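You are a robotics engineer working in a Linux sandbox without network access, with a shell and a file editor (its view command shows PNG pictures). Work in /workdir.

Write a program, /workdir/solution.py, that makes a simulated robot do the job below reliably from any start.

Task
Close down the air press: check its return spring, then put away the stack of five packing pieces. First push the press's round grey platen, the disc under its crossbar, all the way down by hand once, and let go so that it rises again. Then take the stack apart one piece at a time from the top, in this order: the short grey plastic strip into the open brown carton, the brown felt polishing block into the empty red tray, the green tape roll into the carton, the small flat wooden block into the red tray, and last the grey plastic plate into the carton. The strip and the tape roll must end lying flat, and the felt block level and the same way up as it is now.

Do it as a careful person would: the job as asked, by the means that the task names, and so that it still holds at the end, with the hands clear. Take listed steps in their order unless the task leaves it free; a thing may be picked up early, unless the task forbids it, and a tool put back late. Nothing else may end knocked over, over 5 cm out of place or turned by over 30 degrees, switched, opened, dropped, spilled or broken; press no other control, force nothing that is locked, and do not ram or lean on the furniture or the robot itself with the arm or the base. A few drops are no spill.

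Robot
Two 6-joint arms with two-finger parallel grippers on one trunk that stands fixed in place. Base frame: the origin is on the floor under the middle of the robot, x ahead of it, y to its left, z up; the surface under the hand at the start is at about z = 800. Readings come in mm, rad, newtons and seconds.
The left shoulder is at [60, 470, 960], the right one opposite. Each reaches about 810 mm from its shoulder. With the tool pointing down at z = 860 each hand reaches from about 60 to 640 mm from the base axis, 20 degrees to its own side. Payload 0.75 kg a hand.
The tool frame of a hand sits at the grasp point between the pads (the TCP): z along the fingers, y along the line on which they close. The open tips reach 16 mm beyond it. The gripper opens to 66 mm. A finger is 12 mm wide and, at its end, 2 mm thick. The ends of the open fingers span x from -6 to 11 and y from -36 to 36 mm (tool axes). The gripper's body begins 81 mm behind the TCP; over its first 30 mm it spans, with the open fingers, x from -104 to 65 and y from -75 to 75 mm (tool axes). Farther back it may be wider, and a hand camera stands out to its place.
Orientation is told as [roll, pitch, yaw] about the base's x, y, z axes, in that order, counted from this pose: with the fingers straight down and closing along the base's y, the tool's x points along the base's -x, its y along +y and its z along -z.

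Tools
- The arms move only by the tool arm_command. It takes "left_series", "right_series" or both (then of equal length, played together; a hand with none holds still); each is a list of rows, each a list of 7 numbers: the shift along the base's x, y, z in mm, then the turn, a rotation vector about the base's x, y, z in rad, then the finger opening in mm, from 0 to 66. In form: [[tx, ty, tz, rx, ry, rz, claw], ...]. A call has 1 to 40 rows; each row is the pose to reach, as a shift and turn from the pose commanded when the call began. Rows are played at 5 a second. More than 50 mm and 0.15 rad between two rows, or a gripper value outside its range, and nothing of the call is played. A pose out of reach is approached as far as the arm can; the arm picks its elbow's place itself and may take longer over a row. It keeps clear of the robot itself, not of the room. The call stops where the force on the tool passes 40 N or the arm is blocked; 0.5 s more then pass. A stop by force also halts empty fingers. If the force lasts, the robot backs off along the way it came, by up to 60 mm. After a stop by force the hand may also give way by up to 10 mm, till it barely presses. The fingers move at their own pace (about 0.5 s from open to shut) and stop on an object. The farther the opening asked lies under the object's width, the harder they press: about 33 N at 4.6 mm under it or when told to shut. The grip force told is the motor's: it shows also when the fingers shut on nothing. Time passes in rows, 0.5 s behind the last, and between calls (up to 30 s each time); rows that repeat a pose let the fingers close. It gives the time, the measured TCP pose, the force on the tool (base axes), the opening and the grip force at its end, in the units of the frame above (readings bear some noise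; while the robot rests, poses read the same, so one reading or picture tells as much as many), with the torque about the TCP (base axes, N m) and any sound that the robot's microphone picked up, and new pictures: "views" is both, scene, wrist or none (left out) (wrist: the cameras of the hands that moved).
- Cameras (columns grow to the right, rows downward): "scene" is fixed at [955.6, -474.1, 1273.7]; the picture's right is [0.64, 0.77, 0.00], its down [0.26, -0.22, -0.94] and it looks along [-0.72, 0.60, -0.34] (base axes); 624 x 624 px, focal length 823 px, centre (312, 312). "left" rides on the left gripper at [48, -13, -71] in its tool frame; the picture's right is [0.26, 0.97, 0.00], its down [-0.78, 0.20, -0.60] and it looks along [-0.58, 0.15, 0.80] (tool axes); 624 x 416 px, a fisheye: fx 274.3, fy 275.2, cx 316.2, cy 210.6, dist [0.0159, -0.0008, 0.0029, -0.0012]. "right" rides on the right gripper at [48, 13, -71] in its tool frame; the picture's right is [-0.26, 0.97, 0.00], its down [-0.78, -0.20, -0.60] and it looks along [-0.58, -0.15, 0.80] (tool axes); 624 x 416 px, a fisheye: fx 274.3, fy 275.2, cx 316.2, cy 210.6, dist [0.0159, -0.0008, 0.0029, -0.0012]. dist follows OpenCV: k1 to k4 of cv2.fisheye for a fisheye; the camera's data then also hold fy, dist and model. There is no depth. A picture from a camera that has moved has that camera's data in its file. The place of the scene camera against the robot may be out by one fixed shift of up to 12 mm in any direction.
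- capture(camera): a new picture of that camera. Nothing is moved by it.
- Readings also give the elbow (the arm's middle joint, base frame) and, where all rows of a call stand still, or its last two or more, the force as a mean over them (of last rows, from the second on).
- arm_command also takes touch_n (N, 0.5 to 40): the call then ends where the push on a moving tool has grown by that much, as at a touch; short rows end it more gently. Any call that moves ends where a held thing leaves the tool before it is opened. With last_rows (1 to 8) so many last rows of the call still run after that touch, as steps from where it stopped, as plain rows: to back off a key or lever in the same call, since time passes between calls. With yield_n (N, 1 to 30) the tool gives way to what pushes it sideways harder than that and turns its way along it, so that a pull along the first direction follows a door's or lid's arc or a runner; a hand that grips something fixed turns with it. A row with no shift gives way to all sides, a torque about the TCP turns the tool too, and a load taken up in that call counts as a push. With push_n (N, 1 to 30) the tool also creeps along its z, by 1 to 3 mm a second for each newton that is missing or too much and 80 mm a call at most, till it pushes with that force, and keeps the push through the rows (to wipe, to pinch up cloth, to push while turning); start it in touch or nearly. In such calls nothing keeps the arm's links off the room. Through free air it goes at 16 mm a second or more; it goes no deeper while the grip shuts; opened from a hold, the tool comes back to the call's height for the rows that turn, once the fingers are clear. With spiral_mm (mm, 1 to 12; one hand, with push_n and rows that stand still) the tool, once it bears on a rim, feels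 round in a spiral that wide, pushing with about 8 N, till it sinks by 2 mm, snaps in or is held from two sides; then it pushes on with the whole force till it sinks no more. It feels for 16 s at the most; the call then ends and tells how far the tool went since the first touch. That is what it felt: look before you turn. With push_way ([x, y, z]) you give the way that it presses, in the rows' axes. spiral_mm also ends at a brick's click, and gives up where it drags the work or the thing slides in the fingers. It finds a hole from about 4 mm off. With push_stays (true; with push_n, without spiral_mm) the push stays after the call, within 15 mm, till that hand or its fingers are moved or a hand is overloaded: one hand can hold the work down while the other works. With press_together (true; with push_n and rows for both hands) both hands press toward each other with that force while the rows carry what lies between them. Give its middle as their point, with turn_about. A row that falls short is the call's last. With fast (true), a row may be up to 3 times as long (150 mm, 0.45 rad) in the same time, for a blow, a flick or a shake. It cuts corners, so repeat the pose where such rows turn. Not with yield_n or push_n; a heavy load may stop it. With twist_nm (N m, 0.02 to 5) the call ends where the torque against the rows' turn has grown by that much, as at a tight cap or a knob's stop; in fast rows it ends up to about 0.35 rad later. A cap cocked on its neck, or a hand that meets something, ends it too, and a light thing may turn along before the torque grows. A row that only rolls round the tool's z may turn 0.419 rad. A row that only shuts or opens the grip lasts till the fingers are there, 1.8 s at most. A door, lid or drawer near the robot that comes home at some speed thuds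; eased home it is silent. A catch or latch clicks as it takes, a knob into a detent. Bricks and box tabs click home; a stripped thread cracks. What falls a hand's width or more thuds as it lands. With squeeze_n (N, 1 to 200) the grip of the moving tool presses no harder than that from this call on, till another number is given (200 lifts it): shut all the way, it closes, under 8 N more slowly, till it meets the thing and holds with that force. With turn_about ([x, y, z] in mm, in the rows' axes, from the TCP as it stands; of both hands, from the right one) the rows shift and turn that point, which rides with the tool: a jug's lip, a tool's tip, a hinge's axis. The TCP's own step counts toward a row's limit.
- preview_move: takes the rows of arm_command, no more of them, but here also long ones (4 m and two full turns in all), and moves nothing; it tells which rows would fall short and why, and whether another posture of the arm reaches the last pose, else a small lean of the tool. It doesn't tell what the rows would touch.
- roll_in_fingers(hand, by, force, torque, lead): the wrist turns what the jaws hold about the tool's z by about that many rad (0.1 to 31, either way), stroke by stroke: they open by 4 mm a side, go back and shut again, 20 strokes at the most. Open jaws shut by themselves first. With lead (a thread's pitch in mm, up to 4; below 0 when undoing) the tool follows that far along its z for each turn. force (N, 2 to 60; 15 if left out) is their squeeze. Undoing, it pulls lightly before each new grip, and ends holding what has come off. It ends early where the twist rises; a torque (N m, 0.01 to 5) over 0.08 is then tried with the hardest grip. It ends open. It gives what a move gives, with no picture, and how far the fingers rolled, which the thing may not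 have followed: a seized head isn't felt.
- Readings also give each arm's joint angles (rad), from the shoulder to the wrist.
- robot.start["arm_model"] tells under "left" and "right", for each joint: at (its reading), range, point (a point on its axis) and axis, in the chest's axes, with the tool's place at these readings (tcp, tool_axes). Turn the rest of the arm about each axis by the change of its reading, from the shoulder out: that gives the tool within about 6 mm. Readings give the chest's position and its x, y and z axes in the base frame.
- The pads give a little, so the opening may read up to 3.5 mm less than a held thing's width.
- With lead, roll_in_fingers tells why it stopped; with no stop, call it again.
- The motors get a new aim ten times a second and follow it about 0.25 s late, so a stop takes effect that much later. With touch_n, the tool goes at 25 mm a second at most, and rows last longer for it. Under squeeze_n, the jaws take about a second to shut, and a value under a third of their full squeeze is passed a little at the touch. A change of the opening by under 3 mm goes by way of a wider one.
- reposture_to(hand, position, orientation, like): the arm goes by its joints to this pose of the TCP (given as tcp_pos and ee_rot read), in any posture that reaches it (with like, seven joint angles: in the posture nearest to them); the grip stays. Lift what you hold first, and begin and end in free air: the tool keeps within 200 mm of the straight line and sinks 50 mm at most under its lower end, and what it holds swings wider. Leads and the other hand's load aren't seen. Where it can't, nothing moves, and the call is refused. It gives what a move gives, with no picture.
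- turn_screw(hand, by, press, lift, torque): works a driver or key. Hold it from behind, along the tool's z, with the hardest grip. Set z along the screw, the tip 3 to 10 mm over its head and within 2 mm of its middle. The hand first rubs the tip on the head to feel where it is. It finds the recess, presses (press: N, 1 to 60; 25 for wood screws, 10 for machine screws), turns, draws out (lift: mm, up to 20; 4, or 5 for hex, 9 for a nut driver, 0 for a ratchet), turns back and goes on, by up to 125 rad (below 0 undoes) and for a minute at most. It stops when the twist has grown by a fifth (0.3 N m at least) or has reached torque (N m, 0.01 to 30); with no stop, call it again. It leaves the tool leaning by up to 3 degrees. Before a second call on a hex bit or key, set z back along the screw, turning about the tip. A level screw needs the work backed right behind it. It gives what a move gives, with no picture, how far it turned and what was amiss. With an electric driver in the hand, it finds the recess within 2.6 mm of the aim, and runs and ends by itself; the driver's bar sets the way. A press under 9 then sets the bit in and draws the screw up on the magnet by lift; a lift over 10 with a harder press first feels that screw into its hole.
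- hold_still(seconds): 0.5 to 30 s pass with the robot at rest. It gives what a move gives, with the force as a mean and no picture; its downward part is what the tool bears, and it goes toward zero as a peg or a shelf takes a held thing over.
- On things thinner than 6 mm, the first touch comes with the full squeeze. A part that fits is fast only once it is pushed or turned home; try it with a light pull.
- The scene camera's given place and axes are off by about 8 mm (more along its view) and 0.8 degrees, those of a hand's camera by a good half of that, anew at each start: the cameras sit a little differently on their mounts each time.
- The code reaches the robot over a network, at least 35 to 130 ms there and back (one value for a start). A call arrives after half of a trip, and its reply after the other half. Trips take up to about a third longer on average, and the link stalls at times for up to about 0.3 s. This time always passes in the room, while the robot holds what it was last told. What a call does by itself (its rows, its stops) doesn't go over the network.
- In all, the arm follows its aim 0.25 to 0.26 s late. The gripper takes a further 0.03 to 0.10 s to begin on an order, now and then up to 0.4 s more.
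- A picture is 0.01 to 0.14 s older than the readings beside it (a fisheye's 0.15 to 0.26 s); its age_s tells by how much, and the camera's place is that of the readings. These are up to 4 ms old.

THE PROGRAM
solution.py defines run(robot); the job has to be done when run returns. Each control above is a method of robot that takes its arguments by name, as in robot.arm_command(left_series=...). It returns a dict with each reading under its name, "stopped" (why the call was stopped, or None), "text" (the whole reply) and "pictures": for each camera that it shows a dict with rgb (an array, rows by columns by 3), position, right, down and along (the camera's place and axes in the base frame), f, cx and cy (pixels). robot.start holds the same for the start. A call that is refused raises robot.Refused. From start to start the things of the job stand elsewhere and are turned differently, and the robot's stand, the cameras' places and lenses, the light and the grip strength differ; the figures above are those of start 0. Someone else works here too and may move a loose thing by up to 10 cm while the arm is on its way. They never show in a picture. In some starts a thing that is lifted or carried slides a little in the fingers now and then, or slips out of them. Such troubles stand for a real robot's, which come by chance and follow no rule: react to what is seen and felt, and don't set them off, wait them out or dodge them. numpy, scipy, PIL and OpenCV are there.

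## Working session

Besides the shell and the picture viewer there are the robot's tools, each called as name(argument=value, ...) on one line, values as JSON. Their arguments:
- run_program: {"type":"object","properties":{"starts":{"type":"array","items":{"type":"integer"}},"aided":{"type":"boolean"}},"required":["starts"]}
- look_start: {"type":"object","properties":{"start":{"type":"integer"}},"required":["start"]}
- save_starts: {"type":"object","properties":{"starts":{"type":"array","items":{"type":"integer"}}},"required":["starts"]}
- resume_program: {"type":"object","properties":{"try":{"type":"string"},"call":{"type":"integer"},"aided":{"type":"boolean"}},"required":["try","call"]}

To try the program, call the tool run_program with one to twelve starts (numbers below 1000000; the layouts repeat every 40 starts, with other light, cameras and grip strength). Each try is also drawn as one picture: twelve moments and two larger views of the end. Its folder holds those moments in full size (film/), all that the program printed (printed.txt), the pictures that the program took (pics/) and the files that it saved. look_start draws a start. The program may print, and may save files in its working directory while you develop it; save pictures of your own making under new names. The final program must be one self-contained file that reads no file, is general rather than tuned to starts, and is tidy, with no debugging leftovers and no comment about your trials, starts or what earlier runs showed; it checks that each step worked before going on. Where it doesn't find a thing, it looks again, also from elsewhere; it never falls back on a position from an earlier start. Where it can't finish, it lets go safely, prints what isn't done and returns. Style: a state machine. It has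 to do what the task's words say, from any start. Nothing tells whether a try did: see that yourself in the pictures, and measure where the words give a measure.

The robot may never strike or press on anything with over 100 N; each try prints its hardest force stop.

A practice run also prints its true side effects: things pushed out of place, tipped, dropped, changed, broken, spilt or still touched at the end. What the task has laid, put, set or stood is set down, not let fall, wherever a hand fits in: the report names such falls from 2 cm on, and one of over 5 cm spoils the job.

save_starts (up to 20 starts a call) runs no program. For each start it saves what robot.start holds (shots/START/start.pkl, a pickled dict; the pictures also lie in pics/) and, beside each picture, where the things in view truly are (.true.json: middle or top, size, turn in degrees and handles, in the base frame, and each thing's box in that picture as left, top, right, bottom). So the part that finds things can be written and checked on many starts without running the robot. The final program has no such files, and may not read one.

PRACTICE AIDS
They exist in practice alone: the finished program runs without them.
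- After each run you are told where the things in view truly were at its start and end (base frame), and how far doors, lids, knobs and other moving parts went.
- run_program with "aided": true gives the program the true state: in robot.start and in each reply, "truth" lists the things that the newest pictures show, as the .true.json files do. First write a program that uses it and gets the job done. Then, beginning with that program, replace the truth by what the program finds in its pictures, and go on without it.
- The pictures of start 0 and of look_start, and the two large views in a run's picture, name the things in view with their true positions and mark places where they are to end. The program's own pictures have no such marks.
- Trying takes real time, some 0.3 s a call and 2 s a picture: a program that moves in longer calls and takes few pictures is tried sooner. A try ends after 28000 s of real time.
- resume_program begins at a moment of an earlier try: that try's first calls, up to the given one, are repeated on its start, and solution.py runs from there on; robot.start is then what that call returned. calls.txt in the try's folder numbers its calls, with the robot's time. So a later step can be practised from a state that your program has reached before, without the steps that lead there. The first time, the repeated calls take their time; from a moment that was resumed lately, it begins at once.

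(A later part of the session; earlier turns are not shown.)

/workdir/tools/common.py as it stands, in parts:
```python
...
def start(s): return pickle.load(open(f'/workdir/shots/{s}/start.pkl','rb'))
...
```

```bash
cd /workdir; cat tools/common.py tools/kin.py tools/vis.py
```

```text
import json,pickle,glob,os,numpy as np
def truth(s):
    T={}
    for c in ('scene','left','right'):
        for t in json.load(open(f'/workdir/shots/{s}/pics/000_{c}.true.json'))['things']:
            T.setdefault(t['name'],t)
    return T
def start(s): return pickle.load(open(f'/workdir/shots/{s}/start.pkl','rb'))
def project(p,X):
    X=np.atleast_2d(np.asarray(X,float))-np.asarray(p['position'])
    x,y,z=X@np.asarray(p['right']),X@np.asarray(p['down']),X@np.asarray(p['along'])
    if p.get('model')=='fisheye':
        r=np.hypot(x,y);th=np.arctan2(r,z);k=p['dist']
        td=th*(1+k[0]*th**2+k[1]*th**4+k[2]*th**6+k[3]*th**8)
        return np.c_[p['cx']+p['f']*td*x/r,p['cy']+p['fy']*td*y/r]
    return np.c_[p['cx']+p['f']*x/z,p['cy']+p['f']*y/z]
import numpy as np
from scipy.spatial.transform import Rotation as Rot
R0=np.diag([-1.,1,-1])
def rv(v): return Rot.from_rotvec(v).as_matrix()
def lg(R): return Rot.from_matrix(R).as_rotvec()
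def pose(r,h): return np.array(r[h+'_tcp_pos']),Rot.from_euler('xyz',r[h+'_ee_rot']).as_matrix()@R0
USE=[0,1,3,4,5,6]
def joints(r,h): return np.array(r[h+'_joint angles'])[USE]
class Kin:
    def __init__(s,start,h):
        m=start['arm_model'][h]; c=np.array([0,0,960.])
        s.at=np.array(m['at'])[USE]; s.pt=np.array(m['point'])[USE]+c; s.ax=np.array(m['axis'])[USE]; s.ax/=np.linalg.norm(s.ax,axis=1)[:,None]
        s.tcp=np.array(m['tcp'])+c; s.R=Rot.from_matrix(np.array(m['tool_axes']).T).as_matrix(); s.rng=np.array(m['range'])[USE]
    def fk(s,q,jac=False):
        R=np.eye(3);t=np.zeros(3);A=[];P=[]
        for j in range(6):
            A.append(R@s.ax[j]);P.append(R@s.pt[j]+t)
            r=rv(s.ax[j]*(q[j]-s.at[j])); t=t+R@(s.pt[j]-r@s.pt[j]); R=R@r
        p=R@s.tcp+t
        if jac:
            A=np.array(A);return p,R@s.R,np.vstack([np.cross(A,p-np.array(P)).T,A.T]),np.array(P)
        return p,R@s.R
    def ik(s,p,R,q):
        q=q.copy()
        for _ in range(50):
            a,B,J,_=s.fk(q,True); e=np.r_[p-a,200*lg(R@B.T)]; J[3:]*=200
            if np.abs(e).max()<1e-3: break
            d=np.linalg.solve(J.T@J+np.eye(6)*1,J.T@e); q+=d/max(1,np.abs(d).max()/.3)
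        return q
import numpy as np, cv2
from scipy.spatial import ConvexHull
from scipy.optimize import least_squares
from kin import *
def frame(R=np.eye(3),p=(0,0,0)):
    T=np.eye(4);T[:3,:3]=R;T[:3,3]=p;return T
def app(T,X): return X@T[:3,:3].T+T[:3,3]
inv=np.linalg.inv
def tw(v): return frame(rv(v[3:]),v[:3])
def campose(p): return frame(Rot.from_matrix(np.c_[p['right'],p['down'],p['along']]).as_matrix(),p['position'])
class View:
    def __init__(s,p):
        s.p=p;s.rgb=p['rgb'];s.im=cv2.GaussianBlur(p['rgb'].astype(np.float32),(0,0),.7);s.T=campose(p)
        s.f=np.array([p['f'],p.get('fy',p['f'])]);s.c=np.array([p['cx'],p['cy']]);s.k=p.get('dist') if p.get('model')=='fisheye' else None
        if s.k is None: s.c=s.c-.5
    def pix(s,X):
        if s.k is None: return s.c+s.f*X[...,:2]/np.maximum(X[...,2:],1)
        r=np.hypot(X[...,0],X[...,1])+1e-9;t=np.arctan2(r,X[...,2]);t2=t*t;k=s.k
        return s.c+s.f*X[...,:2]*(t*(1+t2*(k[0]+t2*(k[1]+t2*(k[2]+t2*k[3]))))/r)[...,None]
    def ray(s,uv):
        m=(np.asarray(uv,float)-s.c)/s.f
        if s.k is None:
            d=np.concatenate([m,np.ones(m.shape[:-1]+(1,))],-1);return d/np.linalg.norm(d,axis=-1,keepdims=True)
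        r=np.linalg.norm(m,axis=-1)+1e-9;T=np.linspace(0,1.5,600);k=s.k
        t=np.interp(r,T*(1+k[0]*T**2+k[1]*T**4+k[2]*T**6+k[3]*T**8),T)
        return np.concatenate([m*(np.sin(t)/r)[...,None],np.cos(t)[...,None]],-1)
    def inside(s,uv,m=4):
        h,w=s.rgb.shape[:2];ok=(uv[:,0]>m)&(uv[:,0]<w-1-m)&(uv[:,1]>m)&(uv[:,1]<h-1-m)
        if s.k is not None: ok&=np.linalg.norm(uv-s.c,axis=1)<305
        return ok
class Solid:
    def __init__(s,V,step=3,trim=2):
        V=np.array(V,float);H=ConvexHull(V);s.V=V;s.pl=np.unique(H.equations.round(6),axis=0);S=[]
        for i,(sim,nb) in enumerate(zip(H.simplices,H.neighbors)):
            for k,j in enumerate(nb):
                n1,n2=H.equations[i,:3],H.equations[j,:3]
                if j<i or n1@n2>.99999: continue
                a,b=V[np.delete(sim,k)];L=np.linalg.norm(b-a);tr=min(trim,L/4);n=max(1,round((L-2*tr)/step))
                for t in tr+(np.arange(n)+.5)/n*(L-2*tr): S.append([a+(b-a)*t/L,(b-a)/L,n1,n2])
        s.P,s.D,s.N1,s.N2=np.array(S).transpose(1,0,2);s.sharp=(s.N1*s.N2).sum(1)<.6
    def edges(s,eye,crease=False):
        f1=((eye-s.P)*s.N1).sum(1)>0;f2=((eye-s.P)*s.N2).sum(1)>0;m=f1!=f2
        if crease: m|=f1&f2&s.sharp
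        return s.P[m],s.D[m],(s.N1+s.N2)[m],(f1!=f2)[m]
    def hides(s,eye,X,grow=0):
        a=s.pl[:,:3]@eye+s.pl[:,3]-grow;b=(X-eye)@s.pl[:,:3].T
        with np.errstate(all='ignore'): t=-a/b
        return np.maximum(np.where(b<0,t,0).max(1),0)<np.minimum(np.where(b>=0,t,1).min(1),.995)
def box(l,w,z0,z1): return [(x*l/2,y*w/2,z) for x in(-1,1) for y in(-1,1) for z in(z0,z1)]
def disc(d,z0,z1,n=48): return [(d/2*np.cos(a),d/2*np.sin(a),z) for a in np.arange(n)*2*np.pi/n for z in(z0,z1)]
MODELS={'short grey plastic strip':Solid(box(86,18,0,16)),'felt polishing block':Solid(box(60,40,0,6)),'insulating tape':Solid(disc(62,0,19)),'wooden packing piece':Solid(box(43,50,0,8)),
 'grey plastic plate':Solid(box(87,51,0,15)),'coaster carton':Solid(box(118,118,0,45),4,6),'red parts tray':Solid(box(150,130,0,32),4,6)}
FELTTOP=Solid(box(58,38,6,32))
def finger(sg,g): return Solid([(x,sg*(y+g/2),z) for x,y,z in [(-7,-3,19),(8,-3,19),(-7,5,19),(8,5,19),(-10,-3,-85),(38,-3,-85),(-10,30,-85),(38,30,-85),(-10,-3,-50),(38,-3,-50),(-10,30,-50),(38,30,-50)]],50)
def objpose(t): return frame(rv([0,0,np.radians(t['yaw'])]),t['centre'][:2]+[t['foot_top_z'][0]])
def contour(v,T,solid,O,occ,crease=False):
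    eye=T[:3,3];P,D,N,sil=solid.edges(app(inv(O),eye),crease);W=app(O,P);ok=np.ones(len(P),bool)
    for so,Oo,gr in occ:
        if so is not solid: I=inv(Oo);ok&=~so.hides(app(I,eye),app(I,W),gr)
    M=inv(T)@O;uv=v.pix(app(M,P));d=v.pix(app(M,P+.3*D))-uv;o=v.pix(app(M,P+.3*N))-uv
    n=np.c_[d[:,1],-d[:,0]];n/=np.linalg.norm(n,axis=1)[:,None]+1e-12;n*=np.where((n*o).sum(1)<0,-1,1)[:,None]
    ok&=v.inside(uv)
    return P[ok],uv[ok],n[ok]
def search(v,uv,n,R,minG=3):
    t=np.arange(-R-1,R+1.01,.5);Q=(uv[:,None]+t[:,None]*n[:,None]).astype(np.float32)
    c=cv2.remap(v.im,Q[...,0],Q[...,1],cv2.INTER_CUBIC,borderMode=cv2.BORDER_REPLICATE)
    g=np.linalg.norm(c[:,2:]-c[:,:-2],axis=2);t=t[1:-1]
    pk=(g[:,1:-1]>=g[:,:-2])&(g[:,1:-1]>g[:,2:])&(g[:,1:-1]>minG)
    sc=pk*np.minimum(g[:,1:-1],25)*np.exp(-.5*(t[1:-1]/(R*.7))**2);i=sc.argmax(1)+1;r=np.arange(len(uv))
    a,b,cc=g[r,i-1],g[r,i],g[r,i+1]
    return t[i]+.25*(a-cc)/np.minimum(a-2*b+cc,-1e-6),sc.max(1)>0,b
def draw(v,T,objs,occ,k=2,crease=False):
    im=cv2.resize(v.rgb,None,fx=k,fy=k,interpolation=cv2.INTER_CUBIC)
    for so,O in objs:
        P,uv,n=contour(v,T,so,O,occ,crease)
        for u in (uv+.5)*k-.5: cv2.circle(im,(int(u[0]*16),int(u[1]*16)),12,(0,255,255),-1,cv2.LINE_AA,4)
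    return im
def fitcam(v,T,objs,occf,Rs=(12,8,6,4,3,2),prior=(15,.08)):
    T0=T.copy();x=np.zeros(6)
    for R in Rs:
        T=T0@tw(x);occ=occf(T);W=[];U=[];N=[];I=[];PP=[]
        for j,(so,O) in enumerate(objs):
            P,uv,n=contour(v,T,so,O,occ)
            if len(P)==0: continue
            d,ok,g=search(v,uv,n,R);W.append(app(O,P)[ok]);U.append((uv+d[:,None]*n)[ok]);N.append(n[ok]);I+=[j]*ok.sum();PP.append(P[ok])
        W,U,N,PP=map(np.concatenate,(W,U,N,PP))
        f=lambda x:np.r_[((v.pix(app(inv(T0@tw(x)),W))-U)*N).sum(1),x[:3]/prior[0]*R/2,x[3:]/prior[1]*R/2]
        r=least_squares(f,x,loss='cauchy',f_scale=R/5,x_scale=[1,1,1,.003,.003,.003]);x=r.x
    e=r.fun[:-6]
    return T0@tw(x),dict(e=e,P=PP,U=U,N=N,I=np.array(I),J=r.jac)
def coarse(v,T,objs,occf):
    gx=cv2.Sobel(v.im,cv2.CV_32F,1,0)/8;gy=cv2.Sobel(v.im,cv2.CV_32F,0,1)/8
    E=np.array([cv2.GaussianBlur(np.minimum(np.linalg.norm(gx*np.cos(a)+gy*np.sin(a),axis=2),15)-np.minimum(np.linalg.norm(-gx*np.sin(a)+gy*np.cos(a),axis=2),15),(0,0),2.5) for a in np.arange(8)*np.pi/8])
    W=[];A=[]
    for so,O in objs:
        P,uv,n=contour(v,T,so,O,occf(T));W.append(app(inv(T)@O,P));A.append(np.round(np.arctan2(n[:,1],n[:,0])/np.pi*8).astype(int)%8)
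    W=np.concatenate(W)[::2];A=np.concatenate(A)[::2];h,w=E.shape[1:];rng=np.random.default_rng(0)
    def score(X):
        C=np.einsum('kpi,kij->kpj',W[None]-X[:,None,:3],Rot.from_rotvec(X[:,3:]).as_matrix());uv=np.rint(v.pix(C)).astype(int)
        return E[A,uv[...,1].clip(0,h-1),uv[...,0].clip(0,w-1)].mean(1)
    sg=np.array([7,7,7,.04,.04,.04])*(1 if v.k is not None else [1,1,1,.3,.3,.3])*np.ones(6);X=rng.normal(size=(8000,6))*sg
    for it in range(7):
        s=score(X);X=X[np.argsort(-s)[:40]];best=X[0];sg=sg*.6;X=np.vstack([X,np.repeat(X,40,0)+rng.normal(size=(1600,6))*sg*.6])
    return T@tw(best)
def scene_objs(tr):
    objs=[(MODELS[n],objpose(tr[n])) for n in MODELS]
    occ=[(s,O,.5) for s,O in objs]+[(FELTTOP,objpose(tr['felt polishing block']),1)]
    return objs,occ
def occ_fn(r,h,occ):
    if h=='scene': return lambda T:occ
    p,R=pose(r,h);M=inv(campose(r['pictures'][h]))@frame(R,p);F=[finger(sg,r[h+'_grip_width']) for sg in(-1,1)]
    return lambda T:occ+[(f,T@M,4) for f in F]
def ramp(x,a,b): return np.clip((x-a)/(b-a),0,1)
def classes(v):
    im=v.im;l=np.log(im+8);c=np.dstack([l[...,0]-l[...,1],l[...,2]-l[...,1]])
    pts=c[(im.min(2)>70)&(im.max(2)<235)][::5];m=np.zeros(2)
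    for r in(.2,.12,.08,.05): m=pts[np.linalg.norm(pts-m,axis=1)<r].mean(0)
    r,b=(c-m).astype('f4').transpose(2,0,1);hue=np.degrees(np.arctan2(b,r));sat=np.hypot(r,b);lum=im.mean(2)
    v.cls={'red':ramp(abs(hue+3),28,18)*ramp(sat,.15,.33),'brown':ramp(abs(hue+54),26,16)*ramp(sat,.1,.25),'green':ramp(abs(hue+140),40,25)*ramp(sat,.15,.35),
      'grey':ramp(sat,.3,.2)*ramp(lum,150,125)*ramp(b+.6*r,.01,.06)}
    w=im/np.exp([m[0],0,m[1]]).astype('f4');v.op=np.dstack([w.mean(2),2*(w[...,0]-w[...,1]),2*(w[...,2]-w[...,1])])
def csearch(v,uv,n,R,kind):
    t=np.arange(-R-3,R+3.01,.5);Q=(uv[:,None]+t[:,None]*n[:,None]).astype(np.float32)
    c=cv2.remap(v.op,Q[...,0],Q[...,1],cv2.INTER_CUBIC,borderMode=cv2.BORDER_REPLICATE);k=cv2.remap(v.cls[kind],Q[...,0],Q[...,1],cv2.INTER_LINEAR,borderMode=cv2.BORDER_REPLICATE)
    g=np.linalg.norm(c[:,2:]-c[:,:-2],axis=2)[:,4:-4];t=t[5:-5];step=(k[:,1:-11]-k[:,11:-1])
    pk=(g[:,1:-1]>=g[:,:-2])&(g[:,1:-1]>g[:,2:])&(g[:,1:-1]>4)&(step>.3)
    sc=pk*step*np.minimum(g[:,1:-1],25)*np.exp(-.5*(t[1:-1]/R)**2);i=sc.argmax(1)+1;r=np.arange(len(uv))
    a,b,cc=g[r,i-1],g[r,i],g[r,i+1]
    return t[i]+.25*(a-cc)/np.minimum(a-2*b+cc,-1e-6),sc.max(1)>0,b
KIND={'short grey plastic strip':'grey','felt polishing block':'brown','insulating tape':'green','wooden packing piece':'brown','grey plastic plate':'grey','coaster carton':'brown','red parts tray':'red'}
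```

View /workdir/start0/pics/000_scene.png

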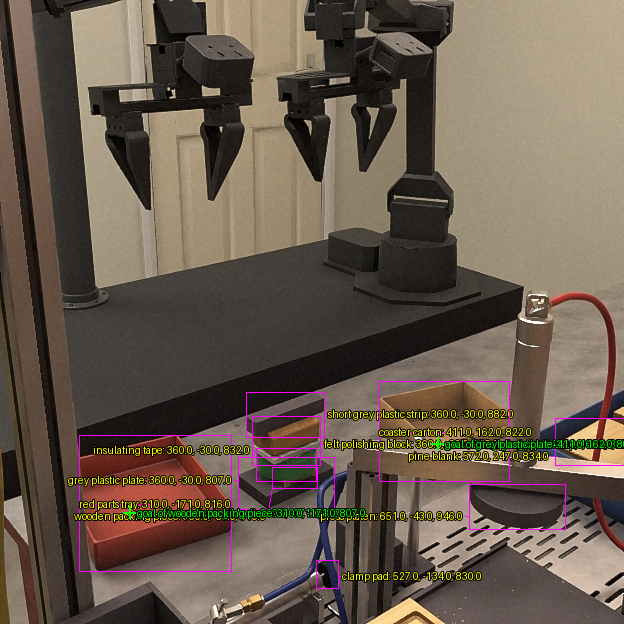

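View /workdir/start0/pics/000_right.png

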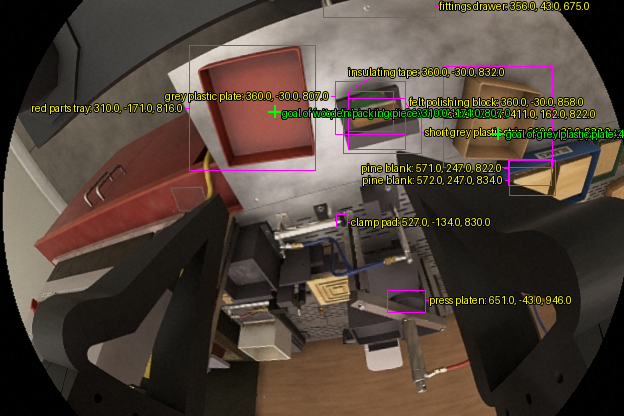

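```bash
cd /workdir; cat tools/fit_press.py tools/fit_kin.py tools/fit_run.py tools/fit_finger.py; ls runs/004_start20 runs/004_start20/pics | head -60; python -c "
import pickle
s=pickle.load(open('shots/20/start.pkl','rb'))
print(s['arm_model']); print([k for k in s]); print({k:v for k,v in s['pictures']['right'].items() if k!='rgb'})
import json; print(json.dumps(json.load(open('shots/20/pics/000_right.true.json')))[:3500])"
```

```text
import sys; sys.path.insert(0,'/workdir/tools')
from vis import *; from common import *
np.set_printoptions(precision=2,suppress=True,linewidth=200)
C=pickle.load(open('tmp/startcams2.pkl','rb'))
PAR=dict(cx=0,cy=0,ang=38.6,barL=230,barW=20,barz0=951,barz1=967,px=82,py=65.5,pw=30,cylD=24,cyl1=1060,plD=70,pl0=927,pl1=939,sx=-110,sy=16.3,sD=9)
def parts(a):
    a=dict(zip(PAR,a));c=np.array([a['cx'],a['cy'],0])
    def A(p,l,w,z0,z1,yaw=0): return frame(rv([0,0,np.radians(yaw)]),c+[p[0],p[1],z0])@np.diag([l,w,z1-z0,1])
    return [('b',A((0,0),a['barL'],a['barW'],a['barz0'],a['barz1'],a['ang'])),('b',A((a['px'],a['py']),a['pw'],a['pw'],800,a['barz0'])),('b',A((-a['px'],-a['py']),a['pw'],a['pw'],800,a['barz0'])),
     ('d',A((0,0),a['cylD'],a['cylD'],a['barz1'],a['cyl1'])),('d',A((0,0),a['plD'],a['plD'],a['pl0'],a['pl1'])),('d',A((a['sx'],a['sy']),a['sD'],a['sD'],805,920))]
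def solids(a): return [Solid(app(A,np.array(box(1,1,0,1) if k=='b' else disc(1,0,1,36))),5,3) for k,A in parts(a)]
a=np.array(list(PAR.values()),float);a0=a.copy();shots=[]
for s in range(30):
    shots.append(dict(v=View(start(s)['pictures']['scene']),T=frame(p=-np.array(truth(s)['press platen']['centre'])*[1,1,0])@C[s,'scene'],sg=np.array([1.5,1.5,3,.001,.001,.001])))
L=pickle.load(open('runs/004_start20/log.pkl','rb'));SO=solids(a);I4=np.eye(4)
for i in range(72,83):
    r=L[i];v=View(r['pictures']['right']);p,R=pose(r,'right');M=inv(frame(R,p))@v.T;T=frame(p=[-651,93,0])@frame(rv(np.radians([-3.3,.6,3]))@R,p+[4,-4,0])@M
    of=occ_fn(r,'right',[(s,I4,0) for s in SO]);T=coarse(v,T,[(s,I4) for s in SO],of);shots.append(dict(v=v,T=T,r=r,sg=np.array([10,10,10,.04,.04,.04])))
X=np.zeros((len(shots),6));na=len(a)
for R in(6,5,4,3,2,2):
    SO=solids(a);occ=[(s,I4,0) for s in SO];AA=parts(a)
    for s,x in zip(shots,X):
        T=s['T']@tw(x);oc=occ_fn(s['r'],'right',occ)(T) if 'r' in s else occ;s['obs']=[];s['oc']=oc
        for j,so in enumerate(SO):
            P,uv,n=contour(s['v'],T,so,I4,oc,crease=j in(0,4))
            if len(P)==0: continue
            Q=app(inv(AA[j][1]),P);d,ok,g=search(s['v'],uv,n,R)
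            if j not in(0,4): ok&=(Q[:,2]>.01)&(Q[:,2]<.99)
            s['obs'].append((j,Q[ok],(uv+d[:,None]*n)[ok],n[ok]))
    for it in range(3):
        H=np.zeros((na+X.size,)*2);g=np.zeros(len(H));H[:na,:na]=np.eye(na)/9;g[:na]=(a-a0)/9;AS=[parts(a)]+[parts(a+d) for d in np.eye(na)*1e-4];E=[]
        for k,(s,x) in enumerate(zip(shots,X)):
            f=lambda A,x:np.concatenate([((s['v'].pix(app(inv(s['T']@tw(x))@A[j][1],Q))-U)*N).sum(1) for j,Q,U,N in s['obs']])
            e=f(AS[0],x);J=np.array([(f(A,x)-e)/1e-4 for A in AS[1:]]+[(f(AS[0],x+d)-e)/1e-5 for d in np.eye(6)*1e-5]).T;w=1/(1+(e/(R/4))**2);ix=np.r_[:na,na+6*k:na+6*k+6];E.append(e)
            H[np.ix_(ix,ix)]+=J.T@(J*w[:,None]);g[ix]+=J.T@(w*e);H[ix[na:],ix[na:]]+=s['sg']**-2;g[ix[na:]]+=x/s['sg']**2
        d=-np.linalg.solve(H,g);a+=d[:na];X+=d[na:].reshape(-1,6)
print(np.median(abs(np.concatenate(E))),{k:round(float(x),1) for k,x in zip(PAR,a)})
SO=solids(a);TT=[]
for k in(31,33,36,39):
    s=shots[k];TT.append(draw(s['v'],s['T']@tw(X[k]),[(so,I4) for so in SO],s['oc'],2,True)[:,200:1100])
cv2.imwrite('tmp/a.png',(255*(np.vstack([np.hstack(TT[:2]),np.hstack(TT[2:])])/255.)**.7).astype('u1')[...,::-1])
pickle.dump([s['T']@tw(x) for s,x in zip(shots,X)],open('tmp/presscams.pkl','wb'))
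for k in range(30,41):
    s=shots[k];p,R=pose(s['r'],'right');G=frame(p=[651,-93,0])@s['T']@tw(X[k])@inv(s['v'].T)@frame(R,p);print(G[:3,3]-p,np.degrees(lg(G[:3,:3]@R.T)))
import sys; sys.path.insert(0,'/workdir/tools')
from vis import *; from common import *
np.set_printoptions(precision=2,suppress=True,linewidth=220)
D=pickle.load(open('tmp/run3true.pkl','rb'));fa,FX=pickle.load(open('tmp/fingers.pkl','rb'));S=start(0)
mount=lambda M,x:frame(rv(x[3:])@M[:3,:3],M[:3,3]+x[:3])
for h in('right','left'):
  K=Kin(S,h);sh=[s for s in D if s['h']==h]
  for s in sh:
    p,R,J,P=K.fk(s['q'],True);ms=[(.8,(P[1]+P[2])/2,1),(.75,P[2]*.4+P[4]*.6,2),(.8,P[4]*.55+p*.45,5)]
    s['tg']=np.array([sum(J[3:,j]@np.cross(c-P[j],[0,0,-9.81*m]) for m,c,l in ms if l>=j) for j in range(6)])/1000
    s['W']=np.linalg.cholesky(inv(inv(s['H'])+np.diag([.3,.3,.3,.001,.001,.001])**2)).T
  for name,sg in(('offsets',[.1]*6+[10]*3+[.02]*3+[1e-6]*6+[1e-6]*6),('+sag',[.1]*6+[10]*3+[.02]*3+[.01]*6+[1e-6]*6),('+base',[.1]*6+[10]*3+[.02]*3+[.01]*6+[30]*3+[.05]*3)):
    cam=lambda z,s:frame(p=K.pt[1])@tw(z[18:])@frame(p=-K.pt[1])@frame(*K.fk(s['q']+z[:6]+z[12:18]*s['tg'])[::-1])@mount(s['M'],z[6:12])
    def err(z,s): E=inv(s['T'])@cam(z,s);return np.r_[E[:3,3],lg(E[:3,:3])]
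    r=least_squares(lambda z:np.concatenate([s['W']@err(z,s) for s in sh]+[z/sg]),np.zeros(24),x_scale=sg,loss='soft_l1');z=r.x
    print(h,name,'cost',round(r.cost,1),'off deg',np.degrees(z[:6]),'mount',z[6:9],np.degrees(z[9:12]),'sag',z[12:18]*1000,'base',z[18:21],np.degrees(z[21:]))
  print('fingers',FX[0,h]*[1,1,1,57,57,57])
  for s in sh: e=err(z,s);print('   ',s['i'],s['T'][:3,:3]@e[:3],np.degrees(s['T'][:3,:3]@e[3:]),np.sqrt(np.diag(inv(s['H'])))[:3])
import sys; sys.path.insert(0,'/workdir/tools')
from vis import *; from common import *
np.set_printoptions(precision=1,suppress=True,linewidth=200)
L=pickle.load(open('runs/003_start0/log.pkl','rb'))
objs,occ=scene_objs(truth(0));out={};tiles=[]
for i,r in enumerate(L):
    for h in r['pictures']:
        v=View(r['pictures'][h]);of=occ_fn(r,h,occ)
        try: T,info=fitcam(v,coarse(v,v.T,objs,of),objs,of,Rs=(6,4,3,2),prior=(50,.3))
        except Exception as e: print(i,h,e);continue
        out[i,h]=(T,info)
        if h=='scene': print(i,h,T[:3,3]-v.T[:3,3]);continue
        p,R=pose(r,h);G=T@inv(v.T)@frame(R,p)
        print(i,h[0],np.round(joints(r,h),2).tolist(),f"tcp {G[:3,3]-p} base {np.degrees(lg(G[:3,:3]@R.T))} | tool {R.T@(G[:3,3]-p)} {np.degrees(lg(R.T@G[:3,:3]))} {len(info['e'])} {np.median(abs(info['e'])):.2f}")
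        if i in(7,9,30,32): tiles.append(draw(v,T,objs,of(T),3)[:900,200:1500])
pickle.dump(out,open('/workdir/tmp/run3cams.pkl','wb'))
cv2.imwrite('tmp/a.png',cv2.resize(np.vstack([np.hstack(tiles[:2]),np.hstack(tiles[2:])]),None,fx=.75,fy=.75,interpolation=cv2.INTER_AREA)[...,::-1])
import sys; sys.path.insert(0,'/workdir/tools')
from vis import *; from common import *
from scipy.sparse import lil_matrix
np.set_printoptions(precision=2,suppress=True,linewidth=200)
L=pickle.load(open('runs/003_start0/log.pkl','rb'))
shots=[];ids={}
def add(r,h,key):
    v=View(r['pictures'][h]);p,R=pose(r,h);shots.append((v,inv(frame(R,p))@v.T,r[h+'_grip_width'],ids.setdefault(key,len(ids))))
for s in range(30):
    S=start(s)
    for h in('right','left'): add(S,h,(s,h))
for i in(2,3,4,2,3,4,9,12,14): add(L[i],'right',(0,'right'))
print(shots[0][1].round(4).tolist(),shots[1][1].round(4).tolist(),[s[2] for s in shots[-9:]])
# corners: tip(x0,x1,y0,y1,z) root(x0,x1,y0,y1)
def lines(a,sg,g):
    tip=lambda i,j:np.array([a[i],sg*(g/2+a[2+j]),a[4]]);root=lambda i,j:np.array([a[5+i],sg*(g/2+a[7+j]),-20])
    return tip,root
def solid(a,sg,g):
    t,r=lines(a,sg,g);return Solid([f(i,j) for f in(t,r) for i in(0,1) for j in(0,1)],1.5,1)
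def uvw(a,sg,g,P):
    w=(P[:,2]-a[4])/(-20-a[4]);m=lambda i:a[i]+w*(a[5+i]-a[i]);return np.c_[(P[:,0]-m(0))/(m(1)-m(0)),(sg*P[:,1]-g/2-m(2))/(m(3)-m(2)),w,np.full(len(P),sg)]
def pts(a,g,Q):
    w=Q[:,2];m=lambda i:a[i]+w*(a[5+i]-a[i]);return np.c_[m(0)+Q[:,0]*(m(1)-m(0)),Q[:,3]*(g/2+m(2)+Q[:,1]*(m(3)-m(2))),a[4]+w*(-20-a[4])]
a=np.array([-5,4,0,2,16,-5,20,0,14.]);X=np.zeros((len(ids),6))
def cont(v,T,g,a):
    o=[]
    for sg in(-1,1):
        P,uv,n=contour(v,T,SOL[sg,g],np.eye(4),[(SOL[-sg,g],np.eye(4),2)]);k=P[:,2]>-19.5;o.append((uvw(a,sg,g,P[k]),uv[k],n[k]))
    return [np.concatenate(z) for z in zip(*o)]
mk=lambda:{(sg,g):solid(a,sg,g) for sg in(-1,1) for g in{s[2] for s in shots}}
SOL=mk()
G=np.mgrid[-8:8.1:1,-8:8.1:1,-8:8.1:1].reshape(3,-1).T
for v,M,g,k in shots[:60]:
    Q,uv,n=cont(v,M,g,a);m=Q[:,2]<.35;P=pts(a,g,Q[m]);n=n[m];U=v.pix((P[None]-M[:3,3]-G[:,None])@M[:3,:3]);l=np.clip(v.im.max(2),35,75)
    sm=lambda U:cv2.remap(l,U[...,0].astype('f4'),U[...,1].astype('f4'),cv2.INTER_LINEAR)
    X[k,:3]=G[(sm(U+3*n)-sm(U-3*n)).mean(1).argmax()]
cam=lambda M,x:frame(rv(x[3:])@M[:3,:3],M[:3,3]+x[:3])
for R in(10,8,5,3,2,2):
    SOL=mk();D=[]
    for v,M,g,k in shots:
        Q,uv,n=cont(v,cam(M,X[k]),g,a);d,ok,gr=search(v,uv,n,R,6);U=uv+d[:,None]*n;q=np.rint(U-3*n).astype(int);ok&=v.im.max(2)[q[:,1].clip(0,415),q[:,0].clip(0,623)]<65;D.append((Q[ok],U[ok],n[ok]))
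    def f(z):
        a=z[:9];X=z[9:].reshape(-1,6)
        return np.concatenate([((v.pix(app(inv(cam(M,X[k])),pts(a,g,Q)))-U)*n).sum(1) for (v,M,g,k),(Q,U,n) in zip(shots,D)]+[(X/[3,3,3,.006,.006,.006]).ravel()*.3])
    sp=lil_matrix((sum(len(d[0]) for d in D)+X.size,9+X.size));o=0
    for (v,M,g,k),d in zip(shots,D): n=len(d[0]);sp[o:o+n,:9]=1;sp[o:o+n,9+6*k:15+6*k]=1;o+=n
    for i in range(X.size): sp[o+i,9+i]=1
    r=least_squares(f,np.r_[a,X.ravel()],jac_sparsity=sp,loss='soft_l1',f_scale=max(R/6,.5),x_scale='jac',max_nfev=15);a=r.x[:9];X=r.x[9:].reshape(-1,6)
    print(R,a,np.median(abs(r.fun)),flush=True)
print(X[::2].mean(0),X[1::2].mean(0),X[:,:3].std(0),np.degrees(X[:,3:].std(0)),abs(X[:,:3]).max(0));print(X[:2]*[1,1,1,57,57,57])
pickle.dump((a,{k:X[i] for k,i in ids.items()}),open('tmp/fingers.pkl','wb'))
SOL=mk();T=[]
for j in(0,1,5,60,61,62):
    v,M,g,k=shots[j];T.append(draw(v,cam(M,X[k]),[(SOL[sg,g],np.eye(4)) for sg in(-1,1)],[],2)[220:640,240:1040])
cv2.imwrite('tmp/a.png',np.vstack([np.hstack(T[i:i+2]) for i in(0,2,4)])[...,::-1])
runs/004_start20:
calls.txt
film
film.png
log.pkl
pics
printed.txt
solution.py

runs/004_start20/pics:
000_left.json
000_left.png
000_right.json
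000_right.png
000_scene.json
000_scene.png
083_right.json
083_right.png
083_scene.json
083_scene.png
084_right.json
084_right.png
084_scene.json
084_scene.png
085_right.json
085_right.png
085_scene.json
085_scene.png
086_right.json
086_right.png
086_scene.json
086_scene.png
087_right.json
087_right.png
087_scene.json
087_scene.png
088_right.json
088_right.png
088_scene.json
088_scene.png
089_right.json
089_right.png
089_scene.json
089_scene.png
090_right.json
090_right.png
090_scene.json
090_scene.png
091_right.json
091_right.png
091_scene.json
091_scene.png
092_right.json
092_right.png
092_scene.json
092_scene.png
093_right.json
093_right.png
093_scene.json
093_scene.png
{'left': {'at': [1.07355, 0.4934, 0.0, 0.70319, 0.0, 1.95704, 1.07338], 'range': [[-3.05433, 3.05433], [-1.81514, 1.22173], [0.0, 0.0], [0.03491, 3.10669], [-3.05433, 3.05433], [-1.8326, 2.19911], [-3.05433, 3.05433]], 'point': [[60.0, 470.0, -48.0], [60.0, 470.0, 0.0], [60.0, 470.0, 0.0], [152.8, 299.0, 236.0], [241.6, 135.4, 309.1], [286.0, 53.6, 345.7], [285.4, 54.7, 240.9]], 'axis': [[0.0, 0.0, -1.0], [0.8789, 0.477, 0.0], [0.0, 0.0, 0.0], [0.8789, 0.477, 0.0], [-0.444, 0.8181, -0.3655], [0.8789, 0.477, 0.0], [0.0058, -0.0107, 0.9999]], 'slides': [False, False, False, False, False, False, False], 'tcp': [284.9, 55.7, 145.9], 'tool_axes': [[-1.0, -0.0007, 0.005], [-0.0007, 0.9999, 0.0107], [-0.005, 0.0107, -0.9999]]}, 'right': {'at': [0.86167, 0.02217, 0.0, 1.38771, 0.0007, 1.74236, 0.86097], 'range': [[-3.05433, 3.05433], [-1.81514, 1.22173], [0.0, 0.0], [0.03491, 3.10669], [-3.05433, 3.05433], [-1.8326, 2.19911], [-3.05433, 3.05433]], 'point': [[60.0, -470.0, -48.1], [60.0, -470.0, 0.0], [60.0, -470.0, 0.0], [103.1, -419.8, 298.6], [231.6, -270.0, 330.7], [295.9, -195.0, 346.7], [295.1, -195.8, 242.0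]], 'axis': [[0.0, 0.0, 1.0], [-0.759, 0.6511, 0.0], [0.0, 0.0, 0.0], [-0.759, 0.6511, 0.0], [0.6427, 0.7492, 0.1603], [-0.759, 0.651, 0.0007], [-0.0075, -0.0076, -0.9999]], 'slides': [False, False, False, False, False, False, False], 'tcp': [294.5, -196.6, 147.0], 'tool_axes': [[-1.0, 0.0, 0.0067], [-0.0001, 1.0, -0.0076], [-0.0067, -0.0076, -0.9999]]}}
['stopped', 'text', 'time', 'left_tcp_pos', 'left_ee_rot', 'left_ft_force', 'left_ft_torque', 'left_grip_width', 'left_finger_force', 'left_joint angles', 'left_elbow', 'right_tcp_pos', 'right_ee_rot', 'right_ft_force', 'right_ft_torque', 'right_grip_width', 'right_finger_force', 'right_joint angles', 'right_elbow', 'chest position', 'chest axes', 'pictures', 'arm_model']
{'position': array([ 247.5, -183.5, 1178.7]), 'right': array([ 0.2551,  0.9669, -0.0086]), 'down': array([ 0.7794, -0.2004,  0.5937]), 'along': array([ 0.5723, -0.1582, -0.8047]), 'f': 274.3, 'cx': 316.2, 'cy': 210.6, 'fy': 275.2, 'dist': array([ 0.0159, -0.0008,  0.0029, -0.0012]), 'model': 'fisheye', 'age_s': 0.187}
{"time_s": 0.0, "things": [{"name": "press platen", "centre": [651.0, -93.0, 946.0], "moves": "slides", "axis": [0.0, 0.0, -1.0], "now": -0.0, "shut_open": [0.0, 70.0], "box": [416, 298, 457, 329]}, {"name": "short grey plastic strip", "centre": [360.0, -80.0, 882.0], "size": [86.0, 18.0, 16.0], "yaw": -90.0, "tilt": 0, "foot_top_z": [874.0, 890.0], "box": [409, 99, 486, 140]}, {"name": "coaster carton", "centre": [420.0, 44.0, 822.0], "size": [118.0, 118.0, 45.0], "yaw": -80.0, "tilt": 0, "foot_top_z": [800.0, 845.0], "box": [459, 79, 550, 145]}, {"name": "felt polishing block", "centre": [360.0, -80.0, 858.0], "size": [60.0, 40.0, 32.0], "yaw": -90.0, "tilt": 0, "foot_top_z": [842.0, 874.0], "box": [412, 89, 470, 138]}, {"name": "red parts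 tray", "centre": [320.0, -218.0, 816.0], "size": [150.0, 130.0, 32.0], "yaw": -86.0, "tilt": 0, "foot_top_z": [800.0, 832.0], "box": [245, 29, 392, 152]}, {"name": "insulating tape", "centre": [360.0, -80.0, 832.0], "size": [62.0, 62.0, 19.0], "yaw": -90.0, "tilt": 0, "foot_top_z": [823.0, 842.0], "box": [407, 80, 456, 119]}, {"name": "wooden packing piece", "centre": [360.0, -80.0, 819.0], "size": [43.0, 50.0, 8.0], "yaw": -90.0, "tilt": 0, "foot_top_z": [815.0, 823.0]}, {"name": "grey plastic plate", "centre": [360.0, -80.0, 807.0], "size": [87.0, 51.0, 15.0], "yaw": -90.0, "tilt": 0, "foot_top_z": [800.0, 815.0], "box": [393, 75, 463, 131]}, {"name": "clamp pad", "centre": [527.0, -184.0, 830.0], "moves": "slides", "axis": [0.0, 1.0, 0.0], "now": -0.0, "shut_open": [0.0, 30.0], "box": [374, 212, 383, 226]}, {"name": "pine blank", "centre": [572.0, 197.0, 834.0], "size": [95.0, 95.0, 12.0], "yaw": -88.0, "tilt": 0, "foot_top_z": [828.0, 840.0], "box": [534, 225, 546, 236]}, {"name": "pine blank", "centre": [571.0, 197.0, 822.0], "size": [95.0, 95.0, 12.0], "yaw": -88.0, "tilt": 0, "foot_top_z": [816.0, 828.0]}, {"name": "pine blank", "centre": [572.0, 197.0, 810.0], "size": [95.0, 95.0, 12.0], "yaw": -90.0, "tilt": 0, "foot_top_z": [804.0, 816.0]}, {"name": "black suction head", "centre": [653.0, -345.0, 885.0], "size": [62.0, 17.0, 46.0], "yaw": -90.0, "tilt": 0, "foot_top_z": [862.0, 908.0], "box": [270, 297, 305, 317]}, {"name": "grooved pine coaster", "centre": [669.0, -215.0, 864.0], "size": [95.0, 95.0, 12.0], "yaw": -90.0, "tilt": 0, "foot_top_z": [858.0, 870.0], "box": [331, 274, 388, 313]}, {"name": "fittings drawer", "centre": [356.0, -7.0, 675.0], "handles": [[186.0, -7.0, 691.0]], "moves": "slides", "axis": [-1.0, 0.0, 0.0], "now": 0.0, "shut_open": [0.0,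 340.0], "box": [381, -33, 489, 17]}]}
```

View /workdir/tmp/press.png

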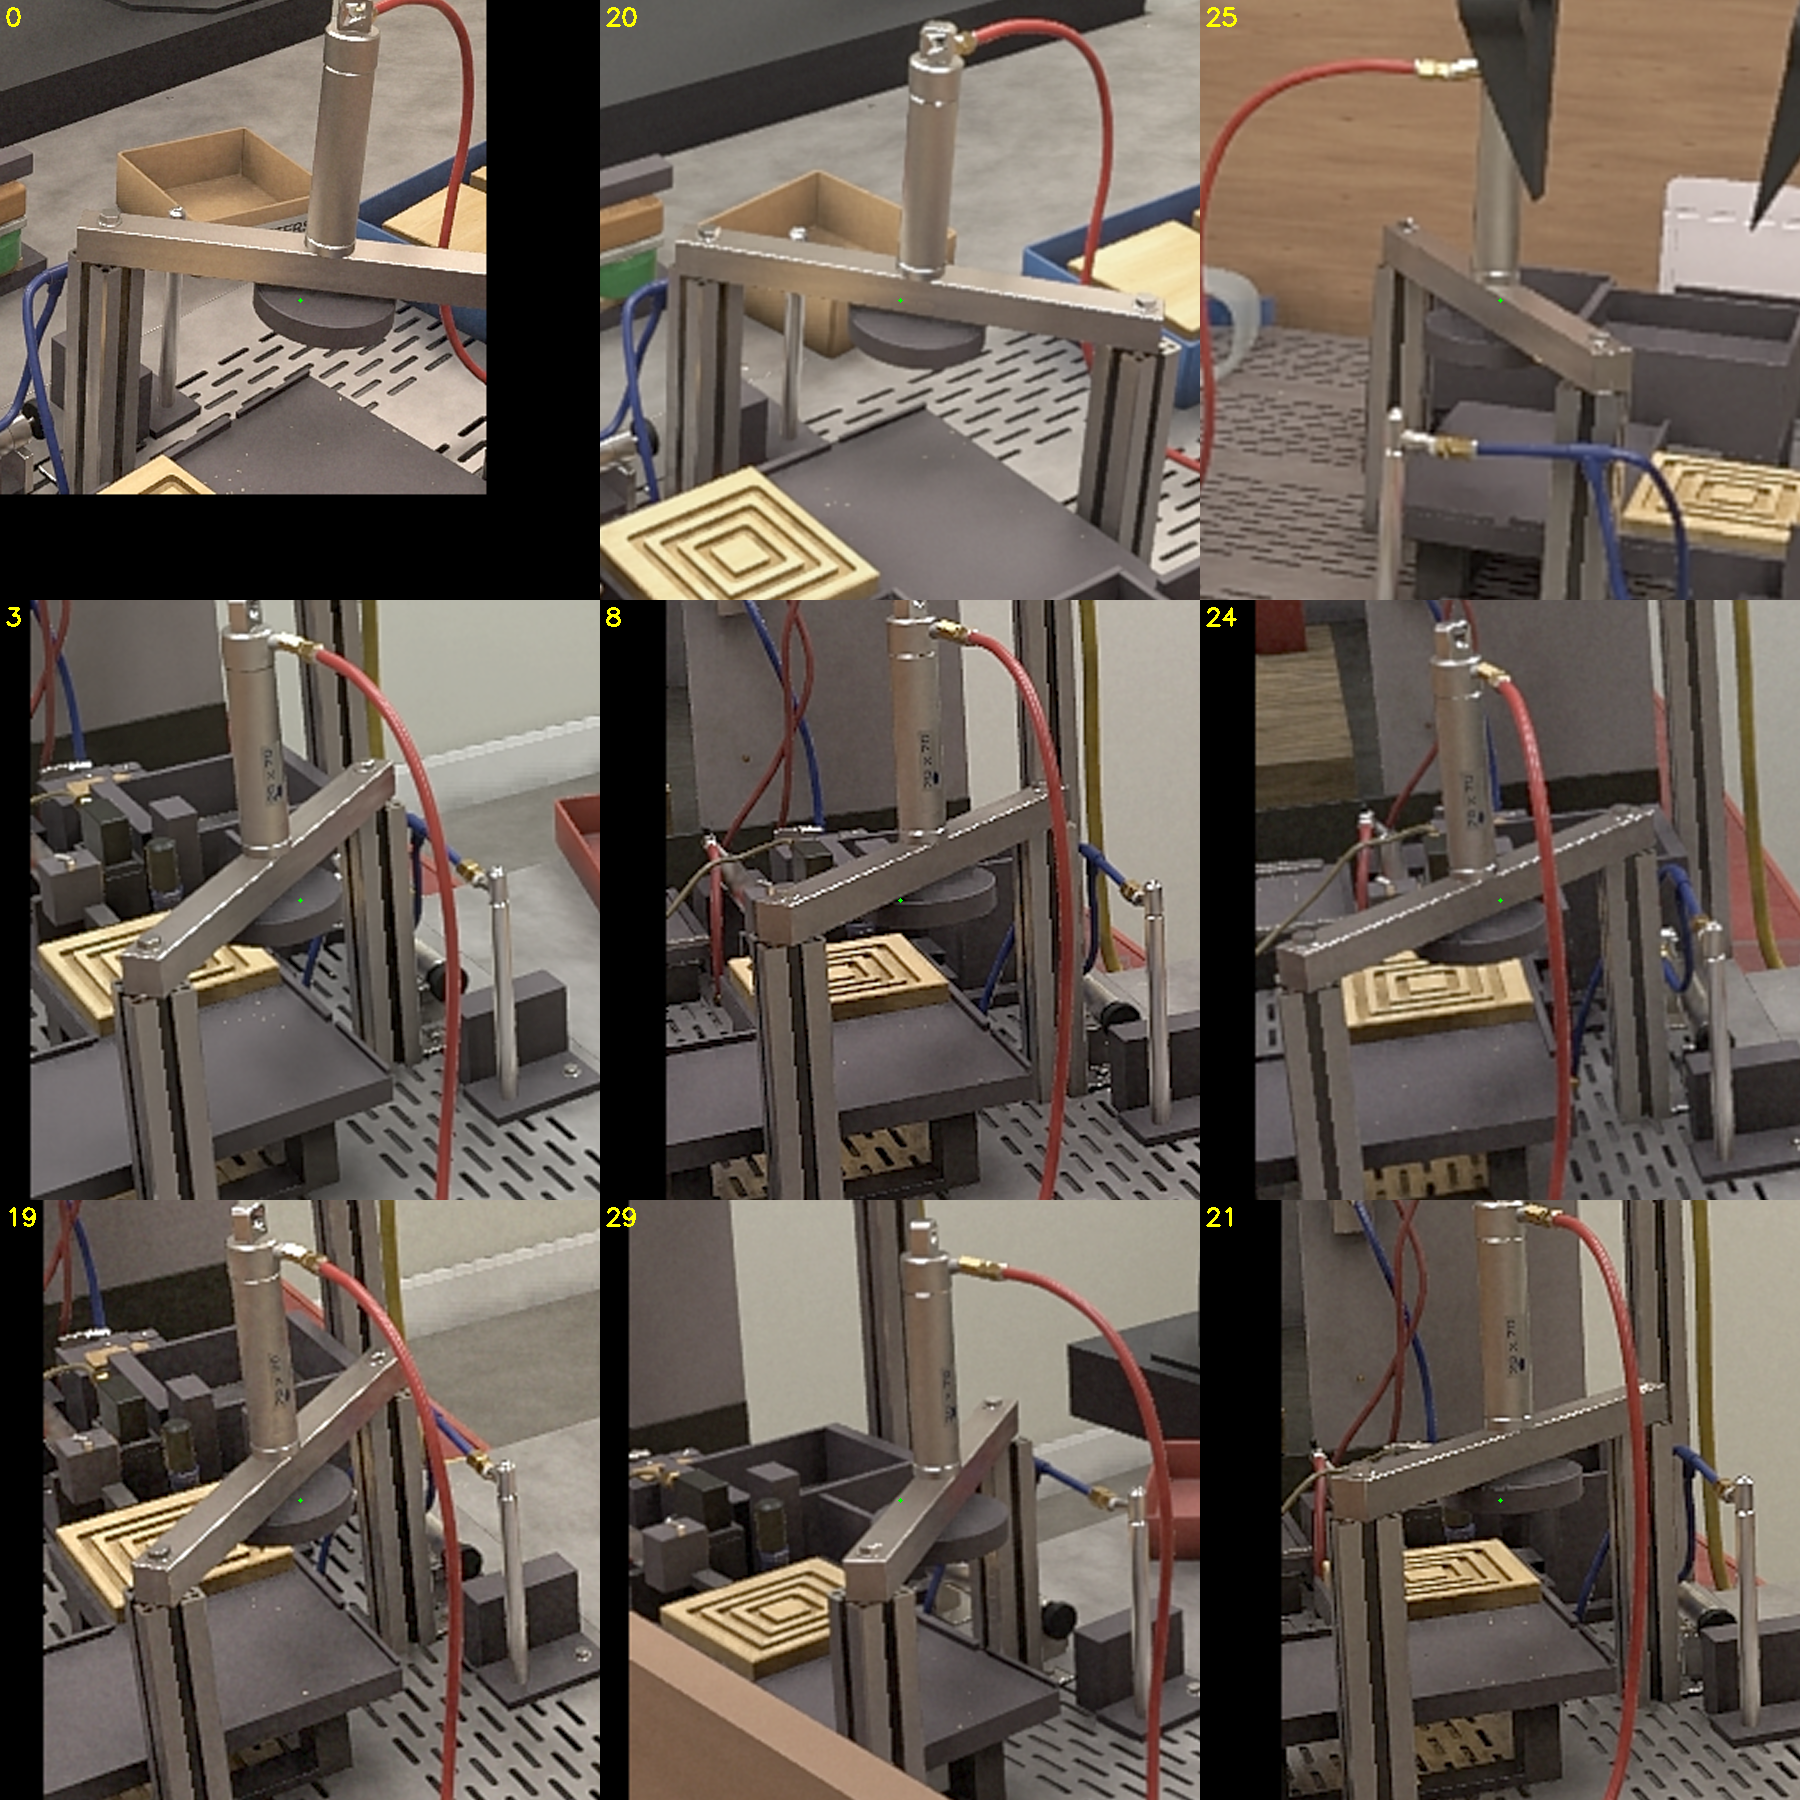

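```bash
cd /workdir; python -c "
import cv2,numpy as np
T=[cv2.imread(f'runs/004_start20/pics/{i:03d}_right.png') for i in (83,84,85,86,87,92)]
cv2.imwrite('tmp/a.png',cv2.resize(np.vstack([np.hstack(T[i:i+2]) for i in (0,2,4)]),None,fx=1.4,fy=1.4,interpolation=cv2.INTER_CUBIC))"
```

```text
(no output)
```

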